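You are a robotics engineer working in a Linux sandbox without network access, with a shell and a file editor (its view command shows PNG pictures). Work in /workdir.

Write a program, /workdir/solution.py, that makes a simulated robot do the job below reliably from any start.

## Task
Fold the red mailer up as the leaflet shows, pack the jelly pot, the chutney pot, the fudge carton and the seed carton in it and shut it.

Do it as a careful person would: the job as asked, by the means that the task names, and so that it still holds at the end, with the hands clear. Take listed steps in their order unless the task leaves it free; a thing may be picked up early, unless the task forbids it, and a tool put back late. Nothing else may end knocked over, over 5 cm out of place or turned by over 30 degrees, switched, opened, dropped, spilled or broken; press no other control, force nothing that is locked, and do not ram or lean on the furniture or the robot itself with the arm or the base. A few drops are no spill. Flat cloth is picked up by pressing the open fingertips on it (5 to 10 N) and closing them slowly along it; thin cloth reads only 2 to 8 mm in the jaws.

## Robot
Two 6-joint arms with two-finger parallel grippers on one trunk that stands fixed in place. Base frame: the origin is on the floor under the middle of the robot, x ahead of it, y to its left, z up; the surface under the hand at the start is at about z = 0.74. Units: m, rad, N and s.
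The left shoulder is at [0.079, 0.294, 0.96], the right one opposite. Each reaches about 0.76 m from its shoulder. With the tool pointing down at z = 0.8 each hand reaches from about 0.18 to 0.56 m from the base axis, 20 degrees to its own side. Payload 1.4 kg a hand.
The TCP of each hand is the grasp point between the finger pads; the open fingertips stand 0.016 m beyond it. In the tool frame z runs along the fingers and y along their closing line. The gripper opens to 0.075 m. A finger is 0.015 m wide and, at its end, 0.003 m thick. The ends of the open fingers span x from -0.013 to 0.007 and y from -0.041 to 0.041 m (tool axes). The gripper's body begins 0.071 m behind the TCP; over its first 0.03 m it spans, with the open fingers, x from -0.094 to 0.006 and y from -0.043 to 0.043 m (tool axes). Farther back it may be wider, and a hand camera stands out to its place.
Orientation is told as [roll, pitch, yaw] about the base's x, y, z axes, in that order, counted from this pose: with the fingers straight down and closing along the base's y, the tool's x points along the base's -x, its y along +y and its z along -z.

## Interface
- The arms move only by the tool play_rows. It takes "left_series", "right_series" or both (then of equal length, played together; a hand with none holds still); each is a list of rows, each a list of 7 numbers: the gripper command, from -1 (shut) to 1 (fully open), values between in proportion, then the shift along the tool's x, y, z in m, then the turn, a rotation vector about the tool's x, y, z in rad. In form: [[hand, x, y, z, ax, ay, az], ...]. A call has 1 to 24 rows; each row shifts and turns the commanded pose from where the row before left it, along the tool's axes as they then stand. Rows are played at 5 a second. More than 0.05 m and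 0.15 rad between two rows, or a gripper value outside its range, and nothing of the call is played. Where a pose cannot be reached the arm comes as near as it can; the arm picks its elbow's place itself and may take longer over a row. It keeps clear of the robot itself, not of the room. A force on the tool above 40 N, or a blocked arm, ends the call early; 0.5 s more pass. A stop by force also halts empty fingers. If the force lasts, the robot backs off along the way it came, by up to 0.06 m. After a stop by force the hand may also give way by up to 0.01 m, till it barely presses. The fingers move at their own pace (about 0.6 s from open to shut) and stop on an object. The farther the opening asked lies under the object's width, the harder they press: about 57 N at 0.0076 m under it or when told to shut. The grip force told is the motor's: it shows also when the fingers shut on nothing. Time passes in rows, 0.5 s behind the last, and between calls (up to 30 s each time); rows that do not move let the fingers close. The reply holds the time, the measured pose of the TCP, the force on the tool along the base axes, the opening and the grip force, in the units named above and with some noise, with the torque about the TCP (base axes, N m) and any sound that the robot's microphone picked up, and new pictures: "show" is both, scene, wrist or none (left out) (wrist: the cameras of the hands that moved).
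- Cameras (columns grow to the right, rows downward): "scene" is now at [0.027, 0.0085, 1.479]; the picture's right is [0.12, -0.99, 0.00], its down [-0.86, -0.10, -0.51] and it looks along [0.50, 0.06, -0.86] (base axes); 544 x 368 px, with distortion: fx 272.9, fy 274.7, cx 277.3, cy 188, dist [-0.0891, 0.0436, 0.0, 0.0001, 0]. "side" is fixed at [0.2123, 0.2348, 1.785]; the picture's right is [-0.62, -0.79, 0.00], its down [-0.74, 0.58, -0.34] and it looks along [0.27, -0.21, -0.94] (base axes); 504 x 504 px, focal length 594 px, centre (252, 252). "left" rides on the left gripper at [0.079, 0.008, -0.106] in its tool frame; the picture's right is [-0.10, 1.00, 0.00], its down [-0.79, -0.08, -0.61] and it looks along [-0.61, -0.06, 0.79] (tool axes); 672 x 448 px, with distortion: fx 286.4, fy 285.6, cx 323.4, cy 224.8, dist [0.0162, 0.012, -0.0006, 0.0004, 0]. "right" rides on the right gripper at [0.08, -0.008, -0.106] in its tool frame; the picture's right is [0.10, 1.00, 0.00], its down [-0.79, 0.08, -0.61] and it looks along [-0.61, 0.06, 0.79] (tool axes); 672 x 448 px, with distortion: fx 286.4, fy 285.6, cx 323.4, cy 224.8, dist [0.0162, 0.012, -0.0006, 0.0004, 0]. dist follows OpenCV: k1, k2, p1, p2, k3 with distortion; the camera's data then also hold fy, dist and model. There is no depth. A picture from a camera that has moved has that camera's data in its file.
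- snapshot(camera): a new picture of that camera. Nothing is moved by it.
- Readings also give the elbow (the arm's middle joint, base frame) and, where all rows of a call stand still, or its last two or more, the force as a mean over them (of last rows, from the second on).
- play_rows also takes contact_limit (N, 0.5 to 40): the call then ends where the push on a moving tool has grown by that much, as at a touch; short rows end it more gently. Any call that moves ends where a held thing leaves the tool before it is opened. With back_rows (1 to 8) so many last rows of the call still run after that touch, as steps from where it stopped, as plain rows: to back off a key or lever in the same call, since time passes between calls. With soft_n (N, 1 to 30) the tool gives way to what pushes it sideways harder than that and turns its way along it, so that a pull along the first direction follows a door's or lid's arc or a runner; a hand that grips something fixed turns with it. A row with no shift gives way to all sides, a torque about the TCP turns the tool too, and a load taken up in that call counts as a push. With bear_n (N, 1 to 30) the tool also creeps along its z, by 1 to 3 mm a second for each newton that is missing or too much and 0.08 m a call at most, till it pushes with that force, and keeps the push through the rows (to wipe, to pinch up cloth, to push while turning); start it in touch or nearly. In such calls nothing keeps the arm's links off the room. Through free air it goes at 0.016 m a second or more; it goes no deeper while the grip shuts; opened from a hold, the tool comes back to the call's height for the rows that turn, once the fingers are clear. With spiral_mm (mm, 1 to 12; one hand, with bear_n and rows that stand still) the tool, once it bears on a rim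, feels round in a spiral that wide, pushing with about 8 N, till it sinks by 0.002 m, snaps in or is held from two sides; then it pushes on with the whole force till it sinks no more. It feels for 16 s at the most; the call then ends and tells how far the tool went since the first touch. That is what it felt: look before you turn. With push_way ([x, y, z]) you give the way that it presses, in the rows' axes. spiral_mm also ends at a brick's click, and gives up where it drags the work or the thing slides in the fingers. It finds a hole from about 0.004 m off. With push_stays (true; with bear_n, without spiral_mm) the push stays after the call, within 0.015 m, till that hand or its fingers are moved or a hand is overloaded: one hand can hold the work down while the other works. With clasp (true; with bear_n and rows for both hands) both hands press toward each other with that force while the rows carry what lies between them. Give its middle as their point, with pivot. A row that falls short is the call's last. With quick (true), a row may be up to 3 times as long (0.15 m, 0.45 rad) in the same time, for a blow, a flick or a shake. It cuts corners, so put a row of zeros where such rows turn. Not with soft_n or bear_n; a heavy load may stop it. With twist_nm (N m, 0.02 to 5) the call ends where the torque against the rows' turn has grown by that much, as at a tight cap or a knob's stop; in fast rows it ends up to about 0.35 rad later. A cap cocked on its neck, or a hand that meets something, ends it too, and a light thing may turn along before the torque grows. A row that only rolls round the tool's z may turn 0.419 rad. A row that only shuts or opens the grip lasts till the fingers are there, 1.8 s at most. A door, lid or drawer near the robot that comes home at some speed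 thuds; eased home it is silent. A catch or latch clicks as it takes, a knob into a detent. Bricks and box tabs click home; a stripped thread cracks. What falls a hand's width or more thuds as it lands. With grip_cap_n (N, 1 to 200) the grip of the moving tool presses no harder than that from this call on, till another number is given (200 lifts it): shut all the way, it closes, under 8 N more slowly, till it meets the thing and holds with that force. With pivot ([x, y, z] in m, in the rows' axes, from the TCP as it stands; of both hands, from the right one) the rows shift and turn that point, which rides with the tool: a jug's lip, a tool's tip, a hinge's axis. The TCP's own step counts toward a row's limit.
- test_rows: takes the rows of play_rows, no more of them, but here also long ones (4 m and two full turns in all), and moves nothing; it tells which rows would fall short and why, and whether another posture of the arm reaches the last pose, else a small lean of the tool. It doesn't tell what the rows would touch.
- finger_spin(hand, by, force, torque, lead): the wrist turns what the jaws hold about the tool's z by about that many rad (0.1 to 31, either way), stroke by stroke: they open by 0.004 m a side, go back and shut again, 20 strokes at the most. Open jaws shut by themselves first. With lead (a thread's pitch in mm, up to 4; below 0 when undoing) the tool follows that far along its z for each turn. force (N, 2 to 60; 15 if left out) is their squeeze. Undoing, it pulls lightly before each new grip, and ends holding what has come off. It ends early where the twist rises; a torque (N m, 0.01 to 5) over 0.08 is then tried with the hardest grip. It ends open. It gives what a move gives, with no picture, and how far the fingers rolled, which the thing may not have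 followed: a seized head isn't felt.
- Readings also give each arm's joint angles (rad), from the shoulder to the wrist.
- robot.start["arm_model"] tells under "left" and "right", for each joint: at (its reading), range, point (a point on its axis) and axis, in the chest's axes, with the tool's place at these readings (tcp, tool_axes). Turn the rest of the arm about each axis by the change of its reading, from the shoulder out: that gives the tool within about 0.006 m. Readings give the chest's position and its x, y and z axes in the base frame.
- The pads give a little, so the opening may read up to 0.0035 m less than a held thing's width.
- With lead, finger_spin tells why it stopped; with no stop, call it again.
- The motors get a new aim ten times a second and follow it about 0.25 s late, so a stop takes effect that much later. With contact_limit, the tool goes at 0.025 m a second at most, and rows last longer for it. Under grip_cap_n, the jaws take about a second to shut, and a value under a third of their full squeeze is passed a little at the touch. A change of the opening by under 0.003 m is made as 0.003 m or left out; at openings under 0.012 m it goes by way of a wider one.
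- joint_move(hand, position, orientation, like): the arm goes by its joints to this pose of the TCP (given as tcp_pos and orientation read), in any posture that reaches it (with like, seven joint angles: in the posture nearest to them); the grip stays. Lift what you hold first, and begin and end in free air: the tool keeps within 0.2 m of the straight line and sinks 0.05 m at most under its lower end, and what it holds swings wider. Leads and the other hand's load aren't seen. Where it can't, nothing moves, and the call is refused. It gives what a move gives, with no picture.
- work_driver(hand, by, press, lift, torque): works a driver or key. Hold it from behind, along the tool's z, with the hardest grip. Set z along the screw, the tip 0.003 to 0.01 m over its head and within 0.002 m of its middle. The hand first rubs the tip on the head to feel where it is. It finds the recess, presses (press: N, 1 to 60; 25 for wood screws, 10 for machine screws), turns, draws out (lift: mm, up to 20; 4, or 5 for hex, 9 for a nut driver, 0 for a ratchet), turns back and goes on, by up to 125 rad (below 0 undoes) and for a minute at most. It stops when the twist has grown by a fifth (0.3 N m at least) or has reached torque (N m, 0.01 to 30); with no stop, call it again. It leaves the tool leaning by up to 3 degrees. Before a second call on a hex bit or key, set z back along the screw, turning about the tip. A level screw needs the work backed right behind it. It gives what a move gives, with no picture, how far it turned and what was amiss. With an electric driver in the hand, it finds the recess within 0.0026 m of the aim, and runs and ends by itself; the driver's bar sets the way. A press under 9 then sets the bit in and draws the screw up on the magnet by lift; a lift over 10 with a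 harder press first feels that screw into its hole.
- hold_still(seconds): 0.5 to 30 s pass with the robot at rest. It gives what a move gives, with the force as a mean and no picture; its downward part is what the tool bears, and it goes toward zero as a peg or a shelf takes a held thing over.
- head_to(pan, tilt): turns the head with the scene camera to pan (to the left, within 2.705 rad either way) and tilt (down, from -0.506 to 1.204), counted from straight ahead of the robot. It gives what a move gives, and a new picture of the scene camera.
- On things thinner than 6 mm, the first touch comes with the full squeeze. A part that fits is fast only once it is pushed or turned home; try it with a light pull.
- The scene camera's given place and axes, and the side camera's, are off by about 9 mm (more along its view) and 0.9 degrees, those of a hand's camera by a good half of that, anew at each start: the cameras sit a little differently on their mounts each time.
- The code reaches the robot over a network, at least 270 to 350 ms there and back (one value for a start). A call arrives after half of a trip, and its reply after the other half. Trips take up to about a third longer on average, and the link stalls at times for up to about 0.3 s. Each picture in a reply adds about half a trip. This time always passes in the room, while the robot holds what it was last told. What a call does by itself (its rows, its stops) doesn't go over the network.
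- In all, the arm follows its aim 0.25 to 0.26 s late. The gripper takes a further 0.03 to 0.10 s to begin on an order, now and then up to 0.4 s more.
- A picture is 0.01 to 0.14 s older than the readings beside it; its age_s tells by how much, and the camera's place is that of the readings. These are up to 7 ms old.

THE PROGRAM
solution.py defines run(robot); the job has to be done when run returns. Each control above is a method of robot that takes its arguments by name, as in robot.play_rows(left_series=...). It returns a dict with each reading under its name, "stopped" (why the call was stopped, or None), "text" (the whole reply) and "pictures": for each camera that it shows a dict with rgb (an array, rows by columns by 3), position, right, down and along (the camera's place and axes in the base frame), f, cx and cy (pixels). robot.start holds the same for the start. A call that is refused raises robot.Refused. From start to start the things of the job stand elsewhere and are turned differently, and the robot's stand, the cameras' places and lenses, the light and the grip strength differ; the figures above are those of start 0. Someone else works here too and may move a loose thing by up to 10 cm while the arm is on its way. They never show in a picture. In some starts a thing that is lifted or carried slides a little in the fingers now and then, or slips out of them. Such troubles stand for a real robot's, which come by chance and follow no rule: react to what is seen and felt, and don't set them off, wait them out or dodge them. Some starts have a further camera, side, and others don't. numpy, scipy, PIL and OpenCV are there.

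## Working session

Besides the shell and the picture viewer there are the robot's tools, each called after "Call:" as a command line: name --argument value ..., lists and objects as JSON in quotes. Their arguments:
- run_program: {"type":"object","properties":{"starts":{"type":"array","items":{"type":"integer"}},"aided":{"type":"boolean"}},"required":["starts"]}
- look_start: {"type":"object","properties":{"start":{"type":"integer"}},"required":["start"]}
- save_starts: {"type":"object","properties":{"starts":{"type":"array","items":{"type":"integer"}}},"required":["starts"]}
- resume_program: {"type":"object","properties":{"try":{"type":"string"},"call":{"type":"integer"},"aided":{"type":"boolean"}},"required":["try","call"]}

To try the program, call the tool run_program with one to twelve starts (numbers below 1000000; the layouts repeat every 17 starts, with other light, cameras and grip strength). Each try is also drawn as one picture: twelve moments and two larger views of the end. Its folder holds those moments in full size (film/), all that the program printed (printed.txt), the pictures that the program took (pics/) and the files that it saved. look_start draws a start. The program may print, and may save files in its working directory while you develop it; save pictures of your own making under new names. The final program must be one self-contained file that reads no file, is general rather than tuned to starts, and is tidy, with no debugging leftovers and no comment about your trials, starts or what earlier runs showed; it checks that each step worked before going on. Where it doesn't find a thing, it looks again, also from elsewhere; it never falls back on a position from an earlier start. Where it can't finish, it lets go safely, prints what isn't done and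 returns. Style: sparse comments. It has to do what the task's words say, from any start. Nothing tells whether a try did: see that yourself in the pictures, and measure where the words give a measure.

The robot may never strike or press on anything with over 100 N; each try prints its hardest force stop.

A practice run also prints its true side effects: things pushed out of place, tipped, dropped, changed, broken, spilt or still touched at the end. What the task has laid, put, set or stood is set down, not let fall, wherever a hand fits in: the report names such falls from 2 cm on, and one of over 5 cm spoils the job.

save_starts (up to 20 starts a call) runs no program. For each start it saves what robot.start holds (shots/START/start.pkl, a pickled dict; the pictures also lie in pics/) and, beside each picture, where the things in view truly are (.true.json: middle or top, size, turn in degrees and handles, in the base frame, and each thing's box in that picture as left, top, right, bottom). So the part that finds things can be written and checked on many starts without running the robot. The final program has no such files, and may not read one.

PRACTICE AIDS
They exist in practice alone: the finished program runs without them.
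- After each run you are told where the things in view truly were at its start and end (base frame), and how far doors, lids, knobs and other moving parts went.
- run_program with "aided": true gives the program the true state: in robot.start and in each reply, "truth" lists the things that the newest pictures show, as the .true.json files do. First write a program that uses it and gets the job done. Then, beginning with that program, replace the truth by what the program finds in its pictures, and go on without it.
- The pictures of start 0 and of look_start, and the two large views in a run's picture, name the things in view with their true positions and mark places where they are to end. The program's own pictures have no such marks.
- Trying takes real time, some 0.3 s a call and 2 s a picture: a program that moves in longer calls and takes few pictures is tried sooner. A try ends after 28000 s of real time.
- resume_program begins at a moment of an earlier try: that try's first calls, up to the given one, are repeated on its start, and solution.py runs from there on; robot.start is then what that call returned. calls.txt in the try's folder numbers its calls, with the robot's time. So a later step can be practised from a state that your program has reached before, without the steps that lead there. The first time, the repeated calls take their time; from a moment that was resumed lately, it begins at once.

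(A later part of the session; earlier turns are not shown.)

```bash
cd /workdir && cat src/lid.py src/pack.py src/goods.py
```

```text
def coming(s, azimuth, tilt):
    """Fingers and camera of a hand that comes from the mailer's side s (azimuth 0) or from its front (90)."""
    out = s * U * cd(azimuth) - V * sd(azimuth)
    return leaning(out, tilt), out


# A stroke at a wing: its angle, and the azimuth that the fingers come from.
WING = ((-24, -12), (0, -14), (25, -9), (50, 4), (75, 20), (100, 37), (125, 52), (152, 66))


class Closing(Packing):
    def tuck_grip(self, hand, lid=0, tuck=0, out=0., down=0):
        s, _ = side_of(hand)
        along = vec(-s * sd(38), -cd(38), 0)
        tip, _ = self.on_panel('tuck', (s * .028, .256, CARD / 2), lid=lid, tuck=tuck)
        along = rx(90 + max(lid + tuck, 4 * (lid < 0))) @ along
        return self.pushing(hand, self.pose(tip - along * out, along, s * U), tip, vec(0, sd(lid) * .8, -1) * down)

    def hold_tuck(self, hand):
        """Takes the lid by its tuck flap and holds it upright."""
        a = self.arms

        def grip(out=0.):
            return self.tuck_grip(hand, self.box.ang['lid'], self.box.ang['tuck'], out)

        if self.holds.get(hand) == 'tuck':
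            return
        if self.holds.get(OTHER[hand]) == 'tuck':
            self.aside(OTHER[hand])
            self.look(dict(lid=-10))
        self.approach(hand, lambda: (*grip(.05), .05))
        a.move(hand, grip(.047))
        a.settle(hand)
        a.move(hand, grip(), step=.02)
        self.holds[hand] = 'tuck'
        a.move(hand, *[(*grip(), gap) for gap in (.012, .012, 0, 0, 0)], self.tuck_grip(hand, down=5), step=.02)
        self.look(dict(lid=0, tuck=0))
        say(self, 'tuck held', [hand])  #D
        self.check_hold(hand)

    def wing(self, hand):
        a, (s, letter) = self.arms, side_of(hand)
        name = 'wing' + letter
        self.keep_in_place(.011)
        self.hold_tuck(OTHER[hand])
        askew = max(0, 1.5 * s * wrap(self.box.yaw + 90, 180))
        stages = [(angle, *coming(s, azimuth + askew, 50)) for angle, azimuth in from_behind(WING, self.box.ang[name])]

        def beside(stage, r):
            return self.at_flap(hand, name, (s * (.092 + r), .183), *stage)

        self.travel(hand, beside(stages[0], .066))
        a.move(hand, beside(stages[0], .037))
        a.settle(hand)
        felt = self.bend(hand, name, (s * .129, .183), 3.2, stages[1:], 5)
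        if np.mean([felt.get(angle, 0) for angle in (75, 100, 125)]) > 1.5:
            self.known[name] = 94
        a.move(hand, beside((55, *coming(s, 8, 50)), .05), beside((50, *coming(s, 5, 50)), .1), step=.02)

    def turn_tuck(self, hand='right'):
        """Turns the held tuck flap over; the lid leans back to add to what the wrist can turn."""
        a = self.arms
        self.keep_in_place(.015)
        self.hold_tuck(hand)
        self.hold_front(OTHER[hand])
        for lid, tuck in ((0, 30), (-8, 65), (-22, 97), (-35, 112), (-45, 124)):
            a.move(hand, self.tuck_grip(hand, lid, tuck, down=2))
            say(self, f'turn {lid} {tuck}', [hand])  #D
        self.wait(6)
        a.move(hand, *[self.tuck_grip(hand, lid, tuck, down=1) for lid, tuck in ((-30, 105), (-10, 84), (3, 74))])
        say(self, 'back', [hand])  #D
        self.let_go(hand, .05)

    def fork(self, hand, lid, tuck, gap, inward=0., closing=0., up=0., r=.035):
        """The open hand with its front fingertip on the tuck flap and its rear one behind the lid."""
        s, pitch = side_of(hand)[0], rx(max(0, lid - 30))
        tip = self.on_panel('tuck', (s * .02, .232 + r, -.001), tuck=tuck, lid=lid)[0] + UP * up
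        pose = self.pose(tip + pitch @ V * gap / 2, pitch @ slant(s, 35, 0), s * U)
        return self.pushing(hand, (*pose, gap), tip, rx(lid) @ vec(0, -closing, -inward))

    def in_fork(self, hand):
        """The angles of the lid and the tuck flap, as the fingertips that lie on them tell them."""
        a = self.arms
        front, rear = sorted((self.box.local(a.point(hand, TIP + (.005, y * a.opening(hand), 0))) for y in (-.5, .5)), key=lambda p: p[1])

        def angle(tip, hinge, **angles):
            _, v, z = tip - self.on_panel('lid', (0, hinge, CARD / 2), **angles)[0]
            return np.degrees(np.arctan2(-v, z) + CARD / 2 / np.hypot(v, z))

        lid = angle(rear, .1172)
        tuck = (angle(front, .232, lid=lid) - lid) % 360
        say(self, f'fork {lid:.0f} {tuck:.0f} {np.round(front * 1e3)}', [hand])  #D
        if a.opening(hand) > a.gap[hand] + .006:
            raise Mishap('the tuck flap has sprung out of the fingers')
        return lid, tuck

    def wedge(self, hand):
        """Bends the tuck flap well over and wedges it and the lid between the fingers."""
        a = self.arms

        def over(up):
            return self.fork(hand, self.box.ang['lid'], self.box.ang['tuck'], .055, up=up, r=.04)

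        self.approach(hand, lambda: over(.04))
        a.move(hand, over(.012))
        a.settle(hand)
        a.move(hand, over(0), step=.01)
        for lid, *stage in ((0, 85, .053, 2.5), (0, 100, .053, 4.5), (0, 100, .035, 4.5), (0, 114, .035, 6.5), (15, 114, .035, 6, 1), (30, 114, .035, 5, 2)):
            a.move(hand, *[self.fork(hand, max(lid, self.box.ang['lid']), *stage)] * 2, step=.01)
            self.in_fork(hand)  #D

    def swing_lid(self, hand):
        """Swings the wedged lid down till the tuck flap is behind the front wall."""
        a, m, (start, tuck), closing = self.arms, self.box, self.in_fork(hand), 2.
        (p, R), tip, hinge = a.pose(hand), a.point(hand), m.world(self.on_panel('lid', (0, .1172, CARD / 2))[0])
        if not 105 < tuck < 150:
            raise Mishap('the tuck flap is not wedged')
        for lid in np.linspace(start, 72, 6)[[1, 2, 3, 4, 5, 5]]:
            turn = m.R @ rx(lid - start) @ m.R.T
            goal = hinge + turn @ (tip - hinge)
            a.move(hand, *[self.pushing(hand, (hinge + turn @ (p - hinge), turn @ R), m.local(goal), rx(lid) @ vec(0, -closing, -2))] * 2, step=.01)
            closing = np.clip(closing - .8 * a.lacking(hand, goal) @ m.R @ rx(lid) @ V, 0, 4.5)
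            self.in_fork(hand)  #D
        if self.in_fork(hand)[0] < 64:
            raise Mishap('the lid does not come down')

    def on_lid(self, hand, z, force=0., u=.05):
        s, _ = side_of(hand)
        return self.finger(hand, vec(s * u, -.02, z), *coming(s, 15, 45), -UP * force)

    def shut(self, hand='right'):
        a, other = self.arms, OTHER[hand]
        self.keep_in_place()
        self.travel(other, self.on_lid(other, .13, u=.17))
        self.wedge(hand)
        self.swing_lid(hand)
        a.move(other, self.on_lid(other, .115), self.on_lid(other, .08, 3), step=.015)
        say(self, 'over')  #D
        p, R = a.pose(hand)
        a.move(hand, (p - R[:, 2] * .005, R, .04), (p - R[:, 2] * .08, R), step=.012)
        a.trail[hand] = []
        say(self, 'out')  #D
        for z, f in ((.07, 4), (.061, 5), (.061, 10)):
            a.move(other, *[self.on_lid(other, z, f)] * 2, step=.01)
            say(self, f'press {f}', [other])  #D
        self.wait(4)
        a.move(other, self.on_lid(other, .065), self.on_lid(other, .12), self.on_lid(other, .13, u=.17), step=.02)
        a.trail[other] = []
        self.aside(hand)

    def fold_lid_flaps(self):
        for hand in ('right', 'left'):
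            name = 'wing' + side_of(hand)[1]
            self.fold(name, 84, lambda: self.wing(hand), {name: 92})
        self.fold('tuck', 60, self.turn_tuck, dict(lid=0, tuck=68))

    def shut_lid(self):
        self.until(lambda: self.box.ang['lid'] > 84, self.shut, 'the lid does not stay shut',
                   dict(lid=90, tuck=90), dict(lid=53, tuck=60), dict(lid=20, tuck=70), dict(lid=60, tuck=0))
        self.aside()


class Packing(Walls):
    def check_tray(self, hand, name):
        """Counts a good as packed if the hand's camera shows one more label in the tray."""
        slot, view, cell = SLOTS_IN_TRAY[name][0][-1], self.view(hand), .002
        grid = np.stack(np.broadcast_arrays(np.arange(-.09, .09, cell)[:, None], np.arange(-.056, .056, cell), CARD + GOODS[name][0][2]), -1)
        px = view.project(self.box.world(grid))
        pale = (redness(view.sample(px)) < RED) & view.sees(px)
        spots = grid[cv2.erode(pale.astype(np.uint8), np.ones((8, 8)), borderValue=0) > 0][:, :2]
        for other in self.packed.values():
            spots = spots[(np.linalg.norm(spots - other, axis=1) > .036) | (np.linalg.norm(spots - slot, axis=1) < .01)]
        if len(spots) > 8:
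            nearest = spots[np.linalg.norm(spots - slot, axis=1).argmin()]
            self.packed[name] = spots[np.linalg.norm(spots - nearest, axis=1) < .025].mean(0)
        print(name, 'packed', len(spots), self.packed.get(name), self.box.local(self.robot.true(self.robot.T[name]['centre'])) if name in self.robot.T else '')  #D

    def pack(self, name):
        spots, tilts = SLOTS_IN_TRAY[name]
        slot = spots[-1]
        hand = 'left' if slot[0] < 0 else 'right'

        def place():
            self.look()
            return [self.box.world((*spot, CARD)) for spot in spots], self.box.yaw + 90

        if not self.find_goods(name) or (np.abs(self.box.local(self.goods[name][0])[:2]) < (.1, .056)).all():
            self.travel(hand, (*gripping(name, self.box.world((slot[0], -.01, CARD)), self.box.yaw + 90, 28, .11), .05))
        elif ways := self.grips(name, tilts):
            hand = ways[0][0]
            self.carry(name, ways[0], place, .085)
        else:
            return self.park(name)
        self.check_tray(hand, name)
        self.aside(hand)

    def pack_all(self):
        self.aside()
        self.look()
        self.face_robot(.011)
        for name in SLOTS_IN_TRAY:
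            self.until(lambda: name in self.packed, lambda: self.pack(name), f'the {name} is not packed', tries=6)


GRASP = vec(-.002, 0, .008)
# The free spot of the tray where each good is let down, the place to which it is slid, and the fingers' tilts that allow it.
SLOTS_IN_TRAY = {'jelly pot': ([(-.03, .02), (-.046, .029)], (35, 38)), 'chutney pot': ([(-.003, -.018), (-.046, -.017)], (22, 27)),
                 'seed carton': ([(.028, .002), (0, .002)], (28, 33, 38)), 'fudge carton': ([(.052, .002)], (28, 33, 38))}


def gripping(name, at, heading, tilt, up=0.):
    """The hand at a good that stands on `at`, its fingers pointing toward heading and its camera back."""
    ahead = vec(cd(heading), sd(heading), 0)
    return tool(at + UP * (.004 + .45 * GOODS[name][0][2] + up), leaning(-ahead, tilt), -ahead, GRASP)


def bearing(hand, at):
    return np.degrees(np.arctan2(at[1] - .3 * SIDE[hand], at[0] - .06))


class Handling(Job):
    def find_goods(self, *wanted):
        """Looks for the goods that are not packed yet, from further places while a wanted one is missing. True if none is."""
        names, self.goods = [name for name in GOODS if name not in self.packed], {}
        looks = [('scene', None)] + [(hand, (x, y, .18, 90, tilt, 90)) for x, y, tilt in ((.36, .42, 5), (.5, .25, 15), (.3, .2, 0)) for hand in SIDE]
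        for camera, place in looks:
            if place:
                self.travel(camera, (*stance(camera, *place), OPEN))
            find_goods(self.view(camera), self.table, names, self.goods)
            if place:
                self.aside(camera)
            if all(name in self.goods for name in wanted or names):
                return True
        return False

    def grips(self, name, tilts, crosswise=False):
        """The ways to grip a good, best first: hand, heading, tilt and the width between the jaws."""
        (at, yaw), (length, width, _), out = self.goods[name], GOODS[name][0], []
        hand = 'left' if at[1] > 0 else 'right'
        radial = bearing(hand, at)
        if 'pot' in name:
            ways = [(radial + turn, width) for turn in range(-105, 106, 15)]
        else:
            ways = [(yaw + turn, length if turn % 180 else width) for turn in range(0, 360, 90 if crosswise else 180)]
        for heading, size in ways:
            space = self.space(hand, min(OPEN, size + .028), without=(name,))
            for tilt in tilts:
                room = space.room(*[gripping(name, at, heading, tilt, up) for up in (.012, .04, .07)])
                if room > .003:
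                    out.append((min(room, .012) - 4e-5 * (abs(wrap(heading - radial, 180)) + abs(tilt - 20)) - .3 * (size - width), hand, heading, tilt, size))
        return [way[1:] for way in sorted(out, reverse=True)]

    def take(self, name, hand, heading, tilt, size):
        """Grips a good and lifts it. Returns its width in the jaws, where it stood and the hand's heading there."""
        a, (at, yaw), gap = self.arms, self.goods[name], min(OPEN, size + .028)

        def over(up, gap=gap):
            return (*gripping(name, at, heading, tilt, up), gap)

        self.travel(hand, over(.06))
        for within in (.017, .008):
            miss, now, turned = match_good(self.view(hand), name, at, self.goods)
            turn = wrap(turned - yaw, 90)
            print(name, 'miss', miss, now - at, turn, heading, tilt)  #D
            if miss > .5 or abs(turn) > 12 or np.abs(now - at).max() > within:
                raise Mishap(f'the {name} is no longer where it was')
            at, yaw, heading = now, turned, heading + turn
            a.move(hand, over(.036))
            a.settle(hand)
        a.move(hand, *map(over, (.02, .011, .005, .001, 0)))
        a.trail[hand] = [over(.06)]
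        say(self, f'at good {(a.pose(hand)[0] - over(0)[0]) * 1e3}', [hand])  #D
        if a.pose(hand)[0][2] > over(.008)[0][2]:
            raise Mishap(f'a finger stands on the {name}')
        a.move(hand, *[over(0, 0)] * 3, grip_cap_n=14)
        a.trail[hand] = [over(.06)]
        say(self, 'gripped', [hand])  #D
        size = min(GOODS[name][0], key=lambda side: abs(side - a.opening(hand)) - .004 * (side == size))
        if abs(a.opening(hand) - size) > .006:
            raise Mishap(f'the {name} is not in the fingers')
        a.move(hand, *[over(.03, 0)] * 2, step=.015, carrying=True)
        del self.goods[name]
        return size, at, heading

    def set_down(self, name, hand, tilt, size, spots, heading, high):
        """Carries the held good to that high over the first spot, lowers it, slides it to the next spot, if any, and lets go."""
        a, (length, width, height) = self.arms, GOODS[name][0]
        p, R = gripping(name, np.zeros(3), 0, tilt)
        load = [(vec(x * (length + width - size), y * size, z * height) / 2 - p) @ R for x in (-1, 0, 1) for y in (-1, 0, 1) for z in (0, 2)]

        def over(at, *ups):
            return [gripping(name, at, heading, tilt, up) for up in ups]

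        self.travel(hand, *over(spots[0], high), load=load)
        a.settle(hand, carrying=True)
        a.move(hand, *over(spots[0], high, .022, .013, .007, .002, -.002, -.002), step=.015, carrying=True)
        early = a.pose(hand)[0][2] - over(spots[0], 0)[0][0][2]
        say(self, f'down {early * 1e3:.0f}', [hand])  #D
        if early > .022:
            raise Mishap(f'the {name} does not go down')
        for at in spots[1:]:
            a.move(hand, *over(spots[0], early + .005), *over(at, early + .005, early + .005, early - .002, early - .002), step=.008, carrying=True)
            say(self, 'slid', [hand])  #D
        if a.opening(hand) < size - .012:
            raise Mishap(f'the {name} has slipped out')
        above = (*a.raised(hand, max(high + .005, .05)), size + .009)
        a.trail[hand] = [above]
        a.move(hand, a.pose(hand), *[(*a.pose(hand), size + .009)] * 3)
        a.move(hand, above, step=.025, grip_cap_n=200)

    def carry(self, name, way, place, high):
        """Takes a good to place(), some spots and a heading. If that fails, it is put back."""
        a, (hand, _, tilt, _) = self.arms, way
        size, at, heading = self.take(name, *way)
        try:
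            self.set_down(name, hand, tilt, size, *place(), high)
        except Mishap:
            if a.gap[hand] == 0 and a.opening(hand) > size - .012:
                a.move(hand, a.raised(hand, .004), *a.trail[hand][:1], step=.02)
                self.set_down(name, hand, tilt, size, [at], heading, .03)
            raise

    def in_the_way(self, at, margin=0.):
        return (at[0] < .66 and abs(at[1]) < .42 + margin) or np.linalg.norm(at - self.box.o) < .33 + margin

    def parking(self, name, hand, tilt, size):
        """A free place at the side, and the hand's heading there."""
        start, width, out = self.goods[name][0], GOODS[name][0][1], []
        space, others = self.space(hand, size + .009, without=(name,)), [at for n, (at, _) in self.goods.items() if n != name]
        for x in np.arange(.3, .56, .025):
            for y in np.arange(.45, .58, .025):
                at = vec(x, y * SIDE[hand], TABLE)
                free, passing = [min([.11] + [np.linalg.norm(way - other, axis=1).min() for other in others])
                                 for way in (at[None], np.linspace(at, start, 9)[:-2])]
                if self.table.holds(at, .055) and not self.in_the_way(at, .025) and free > .085:
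                    cost = np.linalg.norm(at - (.4, .46 * SIDE[hand], TABLE)) + .2 * np.linalg.norm(at - start) - 2 * free - passing
                    out += [(cost + 1e-3 * abs(turn), at, bearing(hand, at) + turn) for turn in (0, -25, 25)]

        def fits(at, heading, tilt):
            return space.room(*[gripping(name, at, heading, tilt, up) for up in (.012, .05)]) > .006

        for handy in (True, False):
            for _, at, heading in sorted(out, key=lambda o: o[0]):
                for turn in (0,) if size == width else (-90, 90):
                    if fits(at, heading + turn, tilt) and (not handy or fits(at, heading, SLOTS_IN_TRAY[name][1][0])):
                        return [at], heading + turn
        return None

    def park(self, *names):
        """Moves one of these goods to the side, where it is easy to take again."""
        for name in names:
            for tilts in ((10, 20, 30, 40, 0, -30), (44, -40), (48, -50)):
                for way in self.grips(name, tilts, crosswise=True):
                    place = self.parking(name, way[0], *way[2:])
                    if place:
                        self.carry(name, way, lambda: place, .03)
                        self.aside(way[0])
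                        return
        raise Trouble(f'the {names[0]} cannot be gripped where it is')

    def make_room(self):
        def crowding():
            return sorted((name for name, (at, _) in self.goods.items() if self.in_the_way(at)), key=lambda n: -abs(self.goods[n][0][1]))

        def clear():
            self.look_at_blank()
            if not self.find_goods():
                raise Mishap('not to be seen: ' + ', '.join(name for name in GOODS if name not in self.goods))
            return not crowding()

        self.until(clear, lambda: self.park(*crowding()), 'the goods cannot be moved out of the way', tries=10)
```

```bash
cd /workdir && ./lg 071_start218 sideL | cut -c1-200 | head -90
```

```text
== sideL@405
 look#411 d[1 0] y0.8 sh0.71 0s 
#416 pinch r[101 35 41] F[-0.2 1.2 -2 ] g2 | M[0 0 2] y-1 t0 | front=85 fearL=99
#417 ear held r[100 23 29] F[0.3 -1.9 -6.5] g2 | M[-1 3 2] y-1 t0 | back=92
 look#419 d[0 -1] y0.5 sh0.72 0s 
#423 leant l[55 138 176] F[-0.7 1.2 -0.5] g0 r[101 21 29] F[0.2 -1.7 -6.8] g2 |  lid=-37 tuck=-2
 look#427 d[0 -1] y0.4 sh0.73 0s 
#432 tipped l[-245 2 14] F[0.2 0.1 -0.3] g0 r[107 20 36] F[-0.4 0.1 0.4] g2 | M[5 -1 12] y-1 t5 | back=90 lid=-18 outerR=3
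#434 down l[-207 2 14] F[1.2 -0.1 -1 ] g0 r[103 21 28] F[-0.2 -1.3 -7.8] g2 | M[6 1 1] | back=92 bearR=91 outerR=1 outerL=9 topL=4 innerL=4
 look#437 d[-2 -0] y0.2 sh0.63 0s 
 look#441 d[-1 -1] y-0.1 sh0.62 0s innerL=6-6 
#441 upright l[-122 1 93] F[2.1 0.5 -1.4] g40 |  bearL=89 outerL=84 topL=7 innerL=6
#442 rolled l[-86 2 41] F[-0.2 0.7 -6.1] g40 |  fearL=97 outerL=90 topL=72 innerL=54
#443 deep l[-90 3 20] F[-0.5 -1.3 -0.3] g28 |  fearL=92 innerL=85
#444 deep l[-92 -9 9] F[-0.9 -1.1 -0.2] g29 |  innerL=90
#445 squeeze 0.028 l[-92 -3 13] F[-0.4 -0.4 2.2] g26 | M[0 2 2] | topL=70 innerL=92
#446 squeeze 0.022 l[-94 0 17] F[0.6 1.3 -3 ] g22 | M[0 2 2] y-1 t0 | innerL=96
#447 squeeze 0.016 l[-97 0 17] F[0.7 0.9 -2.2] g16 | M[0 2 2] y-1 t0 | fearL=90 innerL=102
#448 squeeze 0.011 l[-98 0 17] F[1.3 1.5 -4.1] g14 | M[0 2 1] | innerL=105
#449 squeeze 0 l[-109 -1 17] F[1.5 0.6 -3.1] g9 | M[-9 0 1] y-1 t0 | bearR=88 innerL=110
#450 squeeze 0 l[-109 1 19] F[0.9 0.8 -2.5] g8 | M[-9 1 2] y-1 t0 | 
#452 dragged l[-110 1 13] F[-0.9 3.6 -13.5] g9 | M[-9 1 1] y-1 t0 | 
#453 squeeze 0 l[-111 2 15] F[0.1 0 -0 ] g8 | M[-9 1 2] y-1 t0 | 
#454 squeeze 0.014 l[-110 3 15] F[-0.1 -0.1 0 ] g15 | M[-9 1 2] y-1 t0 | topL=68 innerL=108
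#455 squeeze 0.014 l[-106 0 24] F[1 -0.2 0.4] g14 | M[-9 0 3] y-1 t1 | topL=65
#456 squeeze 0.014 l[-106 0 24] F[1 -0.2 0.4] g14 | M[-9 0 3] y-1 t1 | 
#457 squeeze 0 l[-108 0 24] F[1 1 -2.6] g8 | M[-9 0 3] y-1 t1 | innerL=115
#458 squeeze 0 l[-108 0 24] F[1 0.9 -2.6] g8 | M[-9 0 3] y-1 t1 | 
#460 dragged l[-109 0 17] F[-1 3.3 -12.8] g9 | M[-9 0 1] y-1 t0 | 
#461 squeeze 0 l[-110 1 19] F[0.1 0.2 -0.6] g8 | M[-9 0 2] y-1 t0 | 
#462 squeeze 0.014 l[-108 2 20] F[-0.2 -0.1 -0.2] g14 | M[-9 0 2] y-1 t0 | innerL=110
#463 squeeze 0.014 l[-105 0 24] F[0.8 -0.6 1.3] g14 | M[-8 0 3] y0 t1 | topL=63
#464 squeeze 0.014 l[-105 0 24] F[0.8 -0.6 1.2] g14 | M[-8 0 3] y0 t1 | 
#465 squeeze 0 l[-108 1 24] F[0.7 0 -0.8] g8 | M[-8 0 3] y-1 t1 | innerL=117
#466 squeeze 0 l[-108 1 24] F[0.7 0 -0.8] g8 | M[-8 0 3] y-1 t1 | 
#468 dragged l[-109 0 20] F[-0.6 4.7 -15.6] g8 | M[-8 0 1] y-1 t0 | 
 look#473 d[1 2] y0.4 sh0.59 1s fearL=88+13 
#473 let go l[-106 -30 89] F[0.2 -0.9 1.1] g32 | M[-1 -2 2] | bearR=91 fearL=88 outerL=52 topL=40 innerL=70
 look#476 d[1 1] y0.4 sh0.58 1s fearL=88+13 
 look#481 d[1 -0] y-0.1 sh0.58 0s fearL=90+10 
#481 upright l[-73 3 77] F[6.9 2.7 -5.7] g75 |  fearL=90 outerL=90
#482 rolled l[-81 -5 40] F[2.6 2.3 -7.4] g39 | M[4 -3 1] y3 t0 | bearR=93 fearL=103 topL=33 innerL=95
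#483 deep l[-89 -2 17] F[-0.6 -0.4 -1 ] g28 | M[4 -3 1] y3 t0 | fearL=92 topL=53 innerL=108
#484 squeeze 0.028 l[-88 2 19] F[-0.2 0.4 -1.1] g28 | M[4 -3 1] y3 t0 | innerL=106
#485 squeeze 0.022 l[-90 4 18] F[0.3 0.7 -2.8] g22 | M[4 -2 1] y2 t0 | topL=54 innerL=110
#486 squeeze 0.016 l[-93 4 19] F[0.6 1 -3.2] g16 | M[4 -2 2] y2 t0 | fearL=91 topL=57 innerL=116
#487 squeeze 0.011 l[-97 5 19] F[0.4 0.2 -2.1] g14 | M[1 -2 1] y2 t0 | 
#488 squeeze 0 l[-108 5 19] F[1.6 -0 -2.9] g9 | M[-9 -3 1] y1 t0 | bearR=90 topL=60 innerL=119
#489 squeeze 0 l[-109 7 20] F[0.8 -0.7 -0.7] g8 | M[-10 -2 2] | 
#491 dragged l[-110 8 13] F[-0.9 2.9 -12.6] g9 | M[-9 -2 1] | topL=62 innerL=118
#492 squeeze 0 l[-110 9 15] F[0.1 -0 -0.3] g8 | M[-9 -2 2] | 
#493 squeeze 0.014 l[-109 10 18] F[0 0.5 -1.4] g14 | M[-10 -2 2] | innerL=113
#494 squeeze 0.014 l[-105 2 24] F[0.5 -1.7 3.2] g14 | M[-8 -5 3] y2 t1 | bearR=91
#495 squeeze 0.014 l[-105 2 24] F[0.5 -1.7 3.2] g14 | M[-8 -5 3] y2 t1 | 
#496 squeeze 0 l[-107 3 24] F[0.4 -0.9 0.9] g8 | M[-8 -4 3] y2 t1 | innerL=118
#497 squeeze 0 l[-107 3 24] F[0.3 -1.1 1.2] g8 | M[-8 -4 3] y2 t1 | 
#499 dragged l[-109 4 18] F[-1.1 3.1 -12.2] g9 | M[-8 -4 1] y2 t0 | 
#500 squeeze 0 l[-110 6 19] F[0.1 0 -0.2] g8 | M[-8 -4 2] y2 t0 | 
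#501 squeeze 0.014 l[-107 8 21] F[-0.3 -0.3 0.1] g15 | M[-8 -3 2] y2 t0 | innerL=111
#502 squeeze 0.014 l[-104 5 26] F[0.9 -0.9 0.7] g15 | M[-8 -4 3] y2 t1 | 
#503 squeeze 0.014 l[-105 5 26] F[1.1 -0.3 -0.4] g14 | M[-8 -4 3] y2 t1 | innerL=113
#504 squeeze 0 l[-108 6 26] F[0.8 0.1 -1.8] g8 | M[-8 -3 3] y2 t1 | innerL=118
#505 squeeze 0 l[-108 6 26] F[0.8 0.1 -1.8] g8 | M[-8 -3 3] y2 t1 | 
#507 dragged l[-108 5 21] F[-0.8 4.1 -14.5] g8 | M[-8 -3 1] y1 t0 | 
 look#512 d[1 3] y-0.4 sh0.60 1s fearL=88+12 
#512 let go l[-106 -24 90] F[0.5 -0.4 -0.2] g33 | M[-1 -3 3] y0 t1 | fearL=88 outerL=52 topL=40 innerL=71
 look#515 d[1 3] y-0.4 sh0.62 1s fearL=88+11 
 look#520 d[2 -0] y-0.9 sh0.59 0s fearL=90+9 
#520 upright l[-73 5 77] F[7.2 2.8 -6.4] g75 | M[-2 0 3] y1 t1 | fearL=90 outerL=90
#521 rolled l[-81 -5 35] F[1.8 0.8 -4 ] g40 | M[6 -3 1] y3 t0 | bearR=94 fearL=97 topL=43 innerL=93
#522 deep l[-86 0 19] F[-0.6 0.5 -3.2] g28 | M[6 -3 1] y3 t0 | fearL=92 topL=50 innerL=110
#523 deep l[-92 -8 10] F[-0.5 0.2 -3 ] g28 | M[6 -3 1] y3 t0 | topL=54 innerL=114
#524 squeeze 0.028 l[-90 1 16] F[-0.1 0.7 -1.1] g28 | M[6 -3 2] y3 t0 | fearL=91 innerL=110
#525 squeeze 0.022 l[-88 6 22] F[0.5 1.5 -4.9] g22 | M[6 -2 2] y3 t0 | 
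#526 squeeze 0.016 l[-91 6 22] F[0.3 0.6 -3.2] g15 | M[6 -2 2] y3 t0 | topL=55 innerL=117
#527 squeeze 0.011 l[-95 8 22] F[0.9 1 -4.4] g14 | M[2 -2 2] y2 t0 | bearR=92
#528 squeeze 0 l[-107 8 21] F[1.8 0.8 -5.1] g9 | M[-7 -4 1] y1 t0 | bearR=90 topL=59 innerL=121
#529 squeeze 0 l[-107 10 22] F[0.8 -0.3 -1.9] g8 | M[-8 -3 2] y1 t0 | 
#531 dragged l[-108 11 16] F[-0.7 3.8 -14.5] g9 | M[-8 -3 1] y1 t0 | topL=62 innerL=118
#532 squeeze 0 l[-109 13 18] F[0.1 -0.2 0.2] g8 | M[-8 -2 2] y1 t0 | 
#533 squeeze 0.014 l[-107 15 22] F[-0 0.3 -1.3] g14 | M[-8 -2 2] y1 t1 | innerL=113
#534 squeeze 0.014 l[-103 6 26] F[0.4 -1.4 1.9] g14 | M[-6 -5 4] y2 t1 | bearR=92 topL=60
#535 squeeze 0.014 l[-103 6 26] F[0.4 -1.4 1.8] g14 | M[-6 -5 4] y2 t1 | 
#536 squeeze 0 l[-105 7 26] F[0.2 -1.2 0.6] g9 | M[-6 -5 4] y2 t1 | topL=62 innerL=117
#537 squeeze 0 l[-105 7 26] F[0.1 -1.3 1 ] g9 | M[-6 -5 4] y2 t1 | 
#539 dragged l[-107 8 20] F[-0.9 3.6 -13.7] g9 | M[-6 -4 1] y2 t0 | bearR=90
#540 squeeze 0 l[-108 11 22] F[0.4 0.7 -1.9] g8 | M[-7 -4 2] y2 t0 | 
#541 squeeze 0.014 l[-107 11 22] F[0.3 0.8 -2.2] g15 | M[-7 -3 2] y2 t1 | innerL=113
#542 squeeze 0.014 l[-104 8 26] F[1.2 -1.1 -0.2] g14 | M[-6 -4 4] y2 t1 | 
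#543 squeeze 0.014 l[-103 7 26] F[1.2 -0.8 -1 ] g14 | M[-6 -4 4] y2 t1 | 
```

```bash
cd /workdir && cat tmp/backs.py && python3 tmp/backs.py 071; python3 tmp/backs.py 070; cat tmp/modes.py; python3 tmp/modes.py 071;  python3 tmp/modes.py 070; cat src/kin.py | sed -n 60,116p
```

```text
import re,glob,sys,pickle
exec(open('/workdir/dev.py').read())
for d in sorted(glob.glob('/workdir/runs/0[67][0-9]_*')):
    run=d.split('/')[-1]
    if run[:3]<sys.argv[1] or not os.path.exists(d+'/log.txt'): continue
    txt=open(d+'/log.txt').read(); hs=re.findall(r'#(\d+) pinch r(\[.*?\]).*\n#(\d+) ear held r(\[.*?\]) F(\[.*?\])',txt)
    if not hs: continue
    S={x['n']:x for x in unpickle(d+'/state.pkl')}
    ro=[int(n) for n in re.findall(r'#(\d+) (?:down|upright|let go) l',txt)]
    for n0,p0,n1,p1,F in hs[-1:]:
        n0,n1=int(n0),int(n1); g=lambda k: S[k]['T']['red mailer back wall']['now']
        def pitch(k):
            return 0
        est=S[n0-8]['job']['box'][1]['ang']['back']; est2=S[n0]['job']['box'][1]['ang']['back']; est3=S[n1+3]['job']['box'][1]['ang']['back']
        print(run[:3],run[9:].ljust(3),f'est {est:.0f} {est2:.0f} true {g(n0-3):.1f} pinch {g(n0):.1f}',p0,'held',p1,F,f'{g(n1):.1f} (est {est3:.0f})',[g(k) for k in ro if k>n1][:3])
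071 217 est 71 71 true 71.1 pinch 71.1 [101  33  39] held [100  21  28] [ 0.4 -1.4 -7. ] 90.1 (est 91) [89.9, 89.9, 89.9]
071 218 est 71 70 true 70.9 pinch 70.9 [101  35  41] held [100  23  29] [ 0.3 -1.9 -6.5] 91.7 (est 91) [92.1, 92.1, 92.1]
071 219 est 73 73 true 72.0 pinch 72.1 [100  32  38] held [100  22  26] [ 0.5 -2.2 -6.6] 90.1 (est 91) [90.0, 90.0, 90.0]
071 220 est 72 73 true 71.5 pinch 71.5 [100  32  40] held [96 20 27] [ 0.6  0.2 -8.7] 90.3 (est 91) [90.2, 90.2, 89.9]
071 221 est 72 72 true 71.3 pinch 71.5 [102  33  39] held [100  21  28] [ 0.4 -1.6 -6.8] 90.4 (est 91) [90.3, 90.2, 90.2]
071 222 est 73 73 true 72.0 pinch 72.0 [101  29  37] held [100  20  27] [ 0.7 -2.  -5.9] 87.9 (est 90) [87.5, 87.5, 87.5]
071 223 est 72 73 true 71.9 pinch 71.9 [101  31  37] held [98 21 28] [ 0.8 -1.7 -6.3] 89.2 (est 91) [88.9, 88.9, 88.9]
070 201 est 72 73 true 72.2 pinch 72.2 [100  33  39] held [99 20 27] [ 0.4 -0.1 -8.5] 90.6 (est 91) [90.4, 90.4, 90.4]
070 202 est 72 72 true 71.1 pinch 71.2 [100  33  39] held [98 21 27] [ 0.4 -0.6 -7.7] 90.1 (est 91) [90.1, 90.1, 90.1]
070 210 est 86 85 true 82.7 pinch 83.0 [99 26 33] held [97 20 26] [  0.4   0.5 -10.3] 91.8 (est 94) [91.9, 91.9, 91.9]
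070 211 est 71 72 true 71.1 pinch 71.1 [100  32  39] held [99 20 27] [ 0.6 -1.3 -7. ] 91.1 (est 92) [91.0, 91.0, 91.0]
070 212 est 72 72 true 71.1 pinch 71.1 [101  33  40] held [100  21  27] [ 0.3 -1.  -7.9] 90.9 (est 91) [90.8, 90.8, 90.8]
070 213 est 89 81 true 79.2 pinch 79.2 [100  27  34] held [99 20 27] [ 0.1  0.6 -9.9] 89.0 (est 90) [89.1, 89.1, 89.1]
070 214 est 72 72 true 71.7 pinch 71.8 [101  32  39] held [99 20 28] [ 0.8 -1.8 -6. ] 89.1 (est 90) [88.6, 88.6, 88.6]
070 215 est 72 72 true 71.7 pinch 71.7 [101  33  40] held [99 21 29] [ 0.2  0.1 -8.8] 91.0 (est 91) [90.8, 90.8, 90.8]
071 217 est 71 71 true 71.1 pinch 71.1 [101  33  39] held [100  21  28] [ 0.4 -1.4 -7. ] 90.1 (est 91) [89.9, 89.9, 89.9]
071 218 est 71 70 true 70.9 pinch 70.9 [101  35  41] held [100  23  29] [ 0.3 -1.9 -6.5] 91.7 (est 91) [92.1, 92.1, 92.1]
071 219 est 73 73 true 72.0 pinch 72.1 [100  32  38] held [100  22  26] [ 0.5 -2.2 -6.6] 90.1 (est 91) [90.0, 90.0, 90.0]
071 220 est 72 73 true 71.5 pinch 71.5 [100  32  40] held [96 20 27] [ 0.6  0.2 -8.7] 90.3 (est 91) [90.2, 90.2, 89.9]
071 221 est 72 72 true 71.3 pinch 71.5 [102  33  39] held [100  21  28] [ 0.4 -1.6 -6.8] 90.4 (est 91) [90.3, 90.2, 90.2]
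071 222 est 73 73 true 72.0 pinch 72.0 [101  29  37] held [100  20  27] [ 0.7 -2.  -5.9] 87.9 (est 90) [87.5, 87.5, 87.5]
071 223 est 72 73 true 71.9 pinch 71.9 [101  31  37] held [98 21 28] [ 0.8 -1.7 -6.3] 89.2 (est 91) [88.9, 88.9, 88.9]
import re,glob,sys,pickle
exec(open('/workdir/dev.py').read())
N={'front':'front wall','back':'back wall'}
for d in sorted(glob.glob('/workdir/runs/0[67][0-9]_*')):
    run=d.split('/')[-1]
    if run[:3]<sys.argv[1] or not os.path.exists(d+'/log.txt'): continue
    txt=open(d+'/log.txt').read(); rolls=re.findall(r'#(\d+) rolled ([lr])(\[.*?\])',txt)
    if not rolls: continue
    st={x['n']:x['T'] for x in unpickle(d+'/state.pkl')}; seen=set()
    for n,h,p in rolls:
        if h in seen: continue
        seen.add(h); n=int(n); s='left' if h=='l' else 'right'
        g=lambda k,name: st[k].get('red mailer '+name,{}).get('now',-1)
        print(run[:3],run[9:].ljust(3),h,p.replace('  ',' '),' | '.join(' '.join(f"{g(k,name):.1f}" for name in ('front wall','back wall',s+' front ear',s+' back ear',s+' wall top',s+' inner wall')) for k in (n-1,n,n+7)))
071 217 l [-87 -2 33] 88.3 89.9 97.1 89.4 6.4 5.6 | 88.3 89.9 94.6 89.8 99.0 33.2 | 88.3 89.9 89.6 89.6 70.6 109.5
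071 217 r [88 -2 33] 88.9 89.1 96.6 89.2 6.7 5.9 | 88.9 89.1 94.2 89.6 98.8 35.4 | 88.9 89.1 89.5 89.5 74.5 97.0
071 218 l [-86  2 41] 84.6 92.1 98.7 89.4 7.0 6.2 | 84.6 92.1 97.1 89.5 72.5 53.8 | 84.6 92.1 89.5 89.6 70.0 110.1
071 219 l [-86 -2 30] 89.1 90.0 97.0 89.3 6.3 5.5 | 89.4 90.0 94.1 89.5 98.5 37.3 | 89.5 90.0 89.8 89.8 72.2 107.9
071 219 r [87 -2 33] 89.7 90.1 98.1 89.3 6.5 5.7 | 89.7 90.1 93.4 89.5 98.1 35.7 | 89.7 90.1 89.6 89.6 72.3 107.9
071 220 l [-89 -2 30] 88.0 90.2 93.0 89.5 97.9 34.4 | 88.0 90.2 90.7 89.5 98.2 44.8 | 88.0 90.3 89.5 89.5 71.5 102.4
071 220 r [87 -5 33] 89.3 88.6 91.8 89.1 6.5 5.7 | 89.3 88.6 91.8 89.4 98.4 35.4 | 89.3 88.6 89.5 89.5 72.9 107.4
071 221 l [-88 -2 34] 87.3 90.2 98.7 89.3 6.5 5.7 | 87.3 90.2 93.6 89.6 98.6 34.9 | 87.3 90.2 89.5 89.5 73.9 97.8
071 221 r [88 -2 35] 88.1 90.3 97.9 88.3 6.5 5.7 | 88.1 90.3 95.3 89.9 99.1 32.1 | 88.1 90.3 89.6 89.6 69.7 108.9
071 222 l [-86 -2 34] 88.2 87.5 98.2 89.0 6.4 5.6 | 89.1 87.5 94.8 89.6 98.7 32.5 | 89.1 87.5 89.5 89.5 75.1 105.1
071 222 r [87 -2 32] 89.3 87.9 97.0 89.6 6.4 5.6 | 89.3 87.9 94.9 89.7 98.9 35.9 | 89.3 87.9 89.5 89.5 72.0 108.1
071 223 l [-89  0 34] 88.0 88.9 97.0 89.2 6.5 5.7 | 88.0 88.9 90.9 89.6 98.4 36.2 | 88.0 88.9 89.6 89.6 73.5 106.8
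071 223 r [88 -1 33] 89.1 89.0 98.1 89.2 6.6 5.8 | 89.1 89.0 95.9 89.9 99.1 34.1 | 89.1 89.0 89.6 89.6 72.6 107.6
070 201 l [-86  1 34] 86.1 90.4 98.0 89.3 6.3 5.4 | 86.1 90.4 93.9 89.9 98.9 33.0 | 86.1 90.4 89.6 89.6 73.0 107.2
070 201 r [88 -3 32] 88.0 90.9 99.3 89.3 6.5 5.7 | 88.0 90.9 93.8 89.5 98.2 39.1 | 88.0 90.9 89.6 89.6 73.0 107.3
070 202 l [-89 -4 30] 85.4 90.1 100.0 89.7 6.4 5.6 | 85.4 90.1 90.1 90.0 97.9 42.5 | 85.4 90.1 89.6 89.6 72.7 107.5
070 202 r [86 -3 33] 87.9 90.4 100.6 89.3 6.4 5.6 | 87.9 90.4 94.4 89.7 98.8 33.2 | 87.9 90.4 89.6 89.6 71.5 108.7
070 210 l [-87  2 32] 86.8 91.9 97.9 89.7 6.2 5.3 | 86.8 91.9 96.7 89.9 71.8 65.0 | 86.8 91.9 89.6 89.6 71.0 109.2
070 210 r [88 -6 31] 88.1 90.8 96.8 89.5 6.4 5.6 | 88.1 90.8 94.7 90.0 98.9 33.9 | 88.1 90.8 89.5 89.5 73.8 98.2
070 211 l [-86  0 33] 88.1 91.0 99.0 89.3 6.4 5.6 | 88.1 91.0 95.9 90.6 98.8 34.9 | 88.1 91.0 89.7 89.7 73.0 107.2
070 211 r [87 -1 34] 89.1 91.1 99.1 90.4 6.5 5.7 | 89.1 91.1 96.1 90.3 98.9 32.2 | 89.1 91.1 89.6 89.5 73.4 98.7
070 212 l [-86  0 32] 87.0 90.8 97.1 89.3 6.4 5.6 | 87.0 90.8 93.9 89.9 98.8 34.5 | 87.0 90.8 89.5 89.6 71.4 108.8
070 212 r [86 -4 32] 88.1 91.0 99.0 90.5 6.3 5.5 | 88.1 91.0 94.9 90.4 98.8 33.4 | 88.1 91.0 89.6 89.6 71.2 108.9
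070 213 l [-90 -2 32] 88.2 89.1 98.3 89.4 3.5 2.7 | 88.2 89.1 93.3 89.6 98.6 40.2 | 88.2 89.1 89.6 89.6 73.2 107.1
070 213 r [88 -1 34] 88.9 89.1 96.9 89.1 6.9 6.1 | 88.9 89.1 94.9 89.5 98.5 34.8 | 88.9 89.1 89.6 89.6 73.1 107.1
070 214 l [-88  0 34] 87.3 88.6 97.8 90.8 6.5 5.7 | 87.3 88.6 94.3 90.8 99.0 33.4 | 87.3 88.6 89.5 89.5 73.8 98.1
070 214 r [87 -2 33] 88.6 88.1 98.8 89.1 6.6 5.8 | 88.6 88.1 95.2 89.8 98.9 33.5 | 88.6 88.1 89.6 89.6 73.8 106.4
070 215 l [-86 -3 34] 87.9 90.8 100.0 89.3 6.6 5.8 | 87.9 90.8 95.7 91.0 98.9 34.3 | 87.9 90.8 89.5 89.6 69.8 108.6
070 215 r [88 0 31] 89.6 88.5 94.9 91.3 18.7 11.5 | 89.6 88.5 94.6 90.4 99.2 37.6 | 89.6 88.5 89.5 89.5 69.8 105.9
071 217 l [-87 -2 33] 88.3 89.9 97.1 89.4 6.4 5.6 | 88.3 89.9 94.6 89.8 99.0 33.2 | 88.3 89.9 89.6 89.6 70.6 109.5
071 217 r [88 -2 33] 88.9 89.1 96.6 89.2 6.7 5.9 | 88.9 89.1 94.2 89.6 98.8 35.4 | 88.9 89.1 89.5 89.5 74.5 97.0
071 218 l [-86  2 41] 84.6 92.1 98.7 89.4 7.0 6.2 | 84.6 92.1 97.1 89.5 72.5 53.8 | 84.6 92.1 89.5 89.6 70.0 110.1
071 219 l [-86 -2 30] 89.1 90.0 97.0 89.3 6.3 5.5 | 89.4 90.0 94.1 89.5 98.5 37.3 | 89.5 90.0 89.8 89.8 72.2 107.9
071 219 r [87 -2 33] 89.7 90.1 98.1 89.3 6.5 5.7 | 89.7 90.1 93.4 89.5 98.1 35.7 | 89.7 90.1 89.6 89.6 72.3 107.9
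071 220 l [-89 -2 30] 88.0 90.2 93.0 89.5 97.9 34.4 | 88.0 90.2 90.7 89.5 98.2 44.8 | 88.0 90.3 89.5 89.5 71.5 102.4
071 220 r [87 -5 33] 89.3 88.6 91.8 89.1 6.5 5.7 | 89.3 88.6 91.8 89.4 98.4 35.4 | 89.3 88.6 89.5 89.5 72.9 107.4
071 221 l [-88 -2 34] 87.3 90.2 98.7 89.3 6.5 5.7 | 87.3 90.2 93.6 89.6 98.6 34.9 | 87.3 90.2 89.5 89.5 73.9 97.8
071 221 r [88 -2 35] 88.1 90.3 97.9 88.3 6.5 5.7 | 88.1 90.3 95.3 89.9 99.1 32.1 | 88.1 90.3 89.6 89.6 69.7 108.9
071 222 l [-86 -2 34] 88.2 87.5 98.2 89.0 6.4 5.6 | 89.1 87.5 94.8 89.6 98.7 32.5 | 89.1 87.5 89.5 89.5 75.1 105.1
071 222 r [87 -2 32] 89.3 87.9 97.0 89.6 6.4 5.6 | 89.3 87.9 94.9 89.7 98.9 35.9 | 89.3 87.9 89.5 89.5 72.0 108.1
071 223 l [-89  0 34] 88.0 88.9 97.0 89.2 6.5 5.7 | 88.0 88.9 90.9 89.6 98.4 36.2 | 88.0 88.9 89.6 89.6 73.5 106.8
071 223 r [88 -1 33] 89.1 89.0 98.1 89.2 6.6 5.8 | 89.1 89.0 95.9 89.9 99.1 34.1 | 89.1 89.0 89.6 89.6 72.6 107.6
    off, soft = OFF[hand] if off is None else off, off is not AS_TOLD
    foot, R = vec(.06, .3 * SIDE[hand], .96), rotv(off[15:] + soft * np.radians([.1 * SIDE[hand], -.95, 0]))
    return off[6:12], soft, R, foot - R @ foot + off[12:15]


def fk(hand, q, links=False, off=None):
    """The TCP pose for joint angles (one set or many), and on request each joint's place and axis and the wrist motor's end."""
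    s, (zero, soft, R, t), out = SIDE[hand], arm_errors(hand, off), []
    q = q + zero + soft * sag(q + zero)
    pts = [(.06, .3 * s, .96), (.08, .3 * s, .96), (.08, .3 * s, 1.224), (.325, .3 * s, 1.284),
           (.399, .3 * s, 1.284), (.399, .3 * s, 1.284)]
    axes = [(0, 0, -s), (0, 1, 0), (0, 1, 0), (0, 1, 0), (0, 0, s), (-s, 0, 0)]
    for p, (x, y, z), d in zip(np.array(pts), axes, (q - [0, 0, np.pi / 2, 0, np.pi / 2, 0]).T):
        K, at = np.array([[0, -z, y], [z, 0, -x], [-y, x, 0]]), R @ p + t
        R = R @ (np.eye(3) + np.sin(d)[..., None, None] * K + (1 - np.cos(d))[..., None, None] * (K @ K))
        t = at - R @ p
        out.append((R @ p + t, R @ vec(x, y, z)))
    pose = R @ vec(.5653, .3 * s, 1.24) + t, R @ np.array([[0, 0, 1.], [0, 1, 0], [-1, 0, 0]])
    return (*pose, out + [(out[4][0] + .068 * s * out[4][1], None)]) if links else pose


def ik(hand, p, R, off=None):
    """Joint angles for a TCP pose and the least room left to a joint's end (rad, below 0: out of reach)."""
    s, (zero, soft, A, t) = SIDE[hand], arm_errors(hand, off)
    p, R = A.T @ (p - t), A.T @ R
    w = p + R @ vec(-.044, 0, -.1663) - vec(.06, .3 * s, .96)
    az = np.arctan2(w[1], w[0])
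    T = rotv([0, 0, -az]) @ R
    z = T[:, 2]
    side = np.arcsin(np.clip(z[1], -1, 1))
    pitch = np.arctan2(-z[2], z[0])
    X = rotv([0, 0, -side]) @ rotv([0, -pitch, 0]) @ T[:, 1]
    roll = np.arctan2(X[2], X[1])
    r, h = np.hypot(w[0], w[1]) - .02 - .074 * np.cos(pitch), w[2] + .074 * np.sin(pitch)
    a, b, d = .264, np.hypot(.245, .06), np.hypot(r, h)
    over = max(0., d - (a + b))
    d = min(d, a + b - 1e-9)
    q2 = np.arctan2(r, h) - np.arccos(np.clip((a * a + d * d - b * b) / (2 * a * d), -1, 1))
    q3 = np.pi - np.arccos(np.clip((a * a + b * b - d * d) / (2 * a * b), -1, 1)) + np.arctan2(.06, .245)
    q = vec(-s * az, q2, q3, pitch - q2 - q3 + np.pi / 2, np.pi / 2 + s * side, -s * roll)
    q = q - soft * sag(q - sag(q)) - zero
    room = min((q - Q_LO).min(), (Q_HI - q).min(), q[2] - .45 - 10 * over)
    return q, room


def jacobian(hand, q, point):
    links = fk(hand, q, True)[2][:6]
    return np.array([np.r_[np.cross(a, point - o), a] for o, a in links]).T


KP = vec(80, 80, 80, 10, 10, 10)


def loaded(hand, p, R, point, force):
    """The command under which the soft arm stands at p, R while its point pushes with that force."""
    q = ik(hand, p, R)[0]
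    return fk(hand, q + jacobian(hand, q, point)[:3].T @ force / KP)
```

```bash
cd /workdir && cat tmp/looks.py; cat tmp/st.py; ./lg 071_start216 ears | cut -c1-200 | head -40
```

```text
exec(open('/workdir/tmp/st.py').read())
def looks(run):
    """Each recorded look: n, expectation, prior box, truth, views."""
    L=_logs.setdefault(run,load(run)); out=[]
    for d in unpickle(f'/workdir/runs/{run}/state.pkl'):
        if 'look' in d:
            for c in OFF: OFF[c][:]=d['off'][c]
            es=[]
            for e in reversed([e for e in L if e['n']<=d['n']]):
                if e['call']!='snapshot': break
                es.append(e)
                if 'scene' in e['r']['pictures']: break
            out.append(types.SimpleNamespace(n=d['n'],free=d['look'],others=d.get('others',()),fresh=d.get('fresh'),prior=unplain(d.get('prior') or d['job']['box']),truth=unplain(d['truth']),es=es[::-1],off=d['off'],job=d['job']))
    return out
def views(l):
    for c in OFF: OFF[c][:]=l.off[c]
    return [v for e in l.es for v in views_of(e)]
if __name__=="__main__":
    LL=looks(sys.argv[1]); ims=[]
    for l in LL:
        if str(l.n) in sys.argv[2:]:
            V_=views(l)
            for v in V_:
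                im=draw(v,l.truth,2 if v.name=='scene' else 1)
                if v.name=='scene':
                    c=(v.project(l.truth.o[None]+UP*.04)[0]*2).astype(int); im=cv2.resize(im[max(0,c[1]-130):c[1]+110,c[0]-180:c[0]+180],(540,360))
                else: im=cv2.resize(im,(540,360),interpolation=cv2.INTER_AREA)
                ims.append(im)
            ims+=[np.zeros((360,540,3),np.uint8)]*(3-len(V_))
    if ims: tile(ims,3)
import os
os.environ['SRC']='kin model track scene motion plan job goods drag fold walls pack lid'
exec(open('/workdir/dev.py').read())
def say(*a,**k): pass
def unplain(v):
    if isinstance(v, tuple) and v and isinstance(v[0], str) and v[0] in ('Mailer', 'Table'):
        o = object.__new__(globals()[v[0]]); o.__dict__.update(v[1]); return o
    return v
_logs={}
def job_at(run,n,cls=None):
    if run not in _logs: _logs.clear(); _logs[run]=load(run)
    e=[e for e in _logs[run] if e['n']==n][-1]; d=e['state']
    for c in OFF: OFF[c][:]=d['off'][c]
    j=(cls or LAST)(types.SimpleNamespace(start=e['r']))
    j.arms.aim,j.arms.sent,j.arms.lead,j.arms.gap=d['arms']
    for k,v in d['job'].items(): setattr(j,k,unplain(v))
    j.T=d['T']
    return j
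LAST=[globals()[n] for n in ('Folding','Walls','Packing','Closing') if n in globals()][-1]
== ears@251
 look#257 d[-24 3] y-1.2 sh0.30 7s fearL=-13+31 fearR=-13+15 WRONG
 look#260 d[-23 4] y-0.9 sh0.28 7s fearL=-13+30 fearR=-13+15 WRONG
#265 pinch r[-2 -63 26] F[-0.3 -0.2 -2.4] g2 | M[25 -2 2] y-1 t0 | front=90 back=82 bearR=-1 bearL=-1
#267 turned r[0 -61 27] F[0 0.1 -2 ] g2 | M[28 -4 1] y-1 t0 | back=79
 look#273 d[-3 1] y0.5 sh0.57 0s 
Trying again: the left hand finds no free way
 at <lambda>:1700 ear:1680 hold_front:1624 pinch:1606 approach:1059 travel:998
 look#280 d[-0 1] y0.5 sh0.54 0s 
Trying again: the left hand finds no free way
 at <lambda>:1700 ear:1680 hold_front:1624 pinch:1606 approach:1059 travel:998
 look#287 d[-0 2] y0.5 sh0.54 0s 
Trying again: the left hand finds no free way
 at <lambda>:1700 ear:1680 hold_front:1624 pinch:1606 approach:1059 travel:998
 look#294 d[-0 2] y0.4 sh0.55 0s 
Traceback (most recent call last):
 File "solution.py", line 2164, in stages
 f()
 ~^^
 File "solution.py", line 1700, in ears
 self.fold(name, least, lambda: self.ear(hand, name, camera, stroke, seconds), {name: .57 * stroke[-1][0]})
 ~~~~~~~~~^^^^^^^^^^^^^^^^^^^^^^^^^^^^^^^^^^^^^^^^^^^^^^^^^^^^^^^^^^^^^^^^^^^^^^^^^^^^^^^^^^^^^^^^^^^^^^^^^
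 File "solution.py", line 1452, in fold
 self.until(lambda: self.box.ang[name] > least, act, f'the fold "{name}" does not stay', expected)
 ~~~~~~~~~~^^^^^^^^^^^^^^^^^^^^^^^^^^^^^^^^^^^^^^^^^^^^^^^^^^^^^^^^^^^^^^^^^^^^^^^^^^^^^^^^^^^^^^^
 File "solution.py", line 1041, in until
 raise Trouble(failure)
<run_path>.Trouble: the fold "bearR" does not stay

cal@1 room@59 drag@98 ends@117 ears@251 FAILED #294 Trouble('the fold "bearR" does not stay') | again [273, 280, 287] wrong [198, 206, 210, 217, 229, 234, 250, 257, 260] t 571 real 617 front=88 back=7
```

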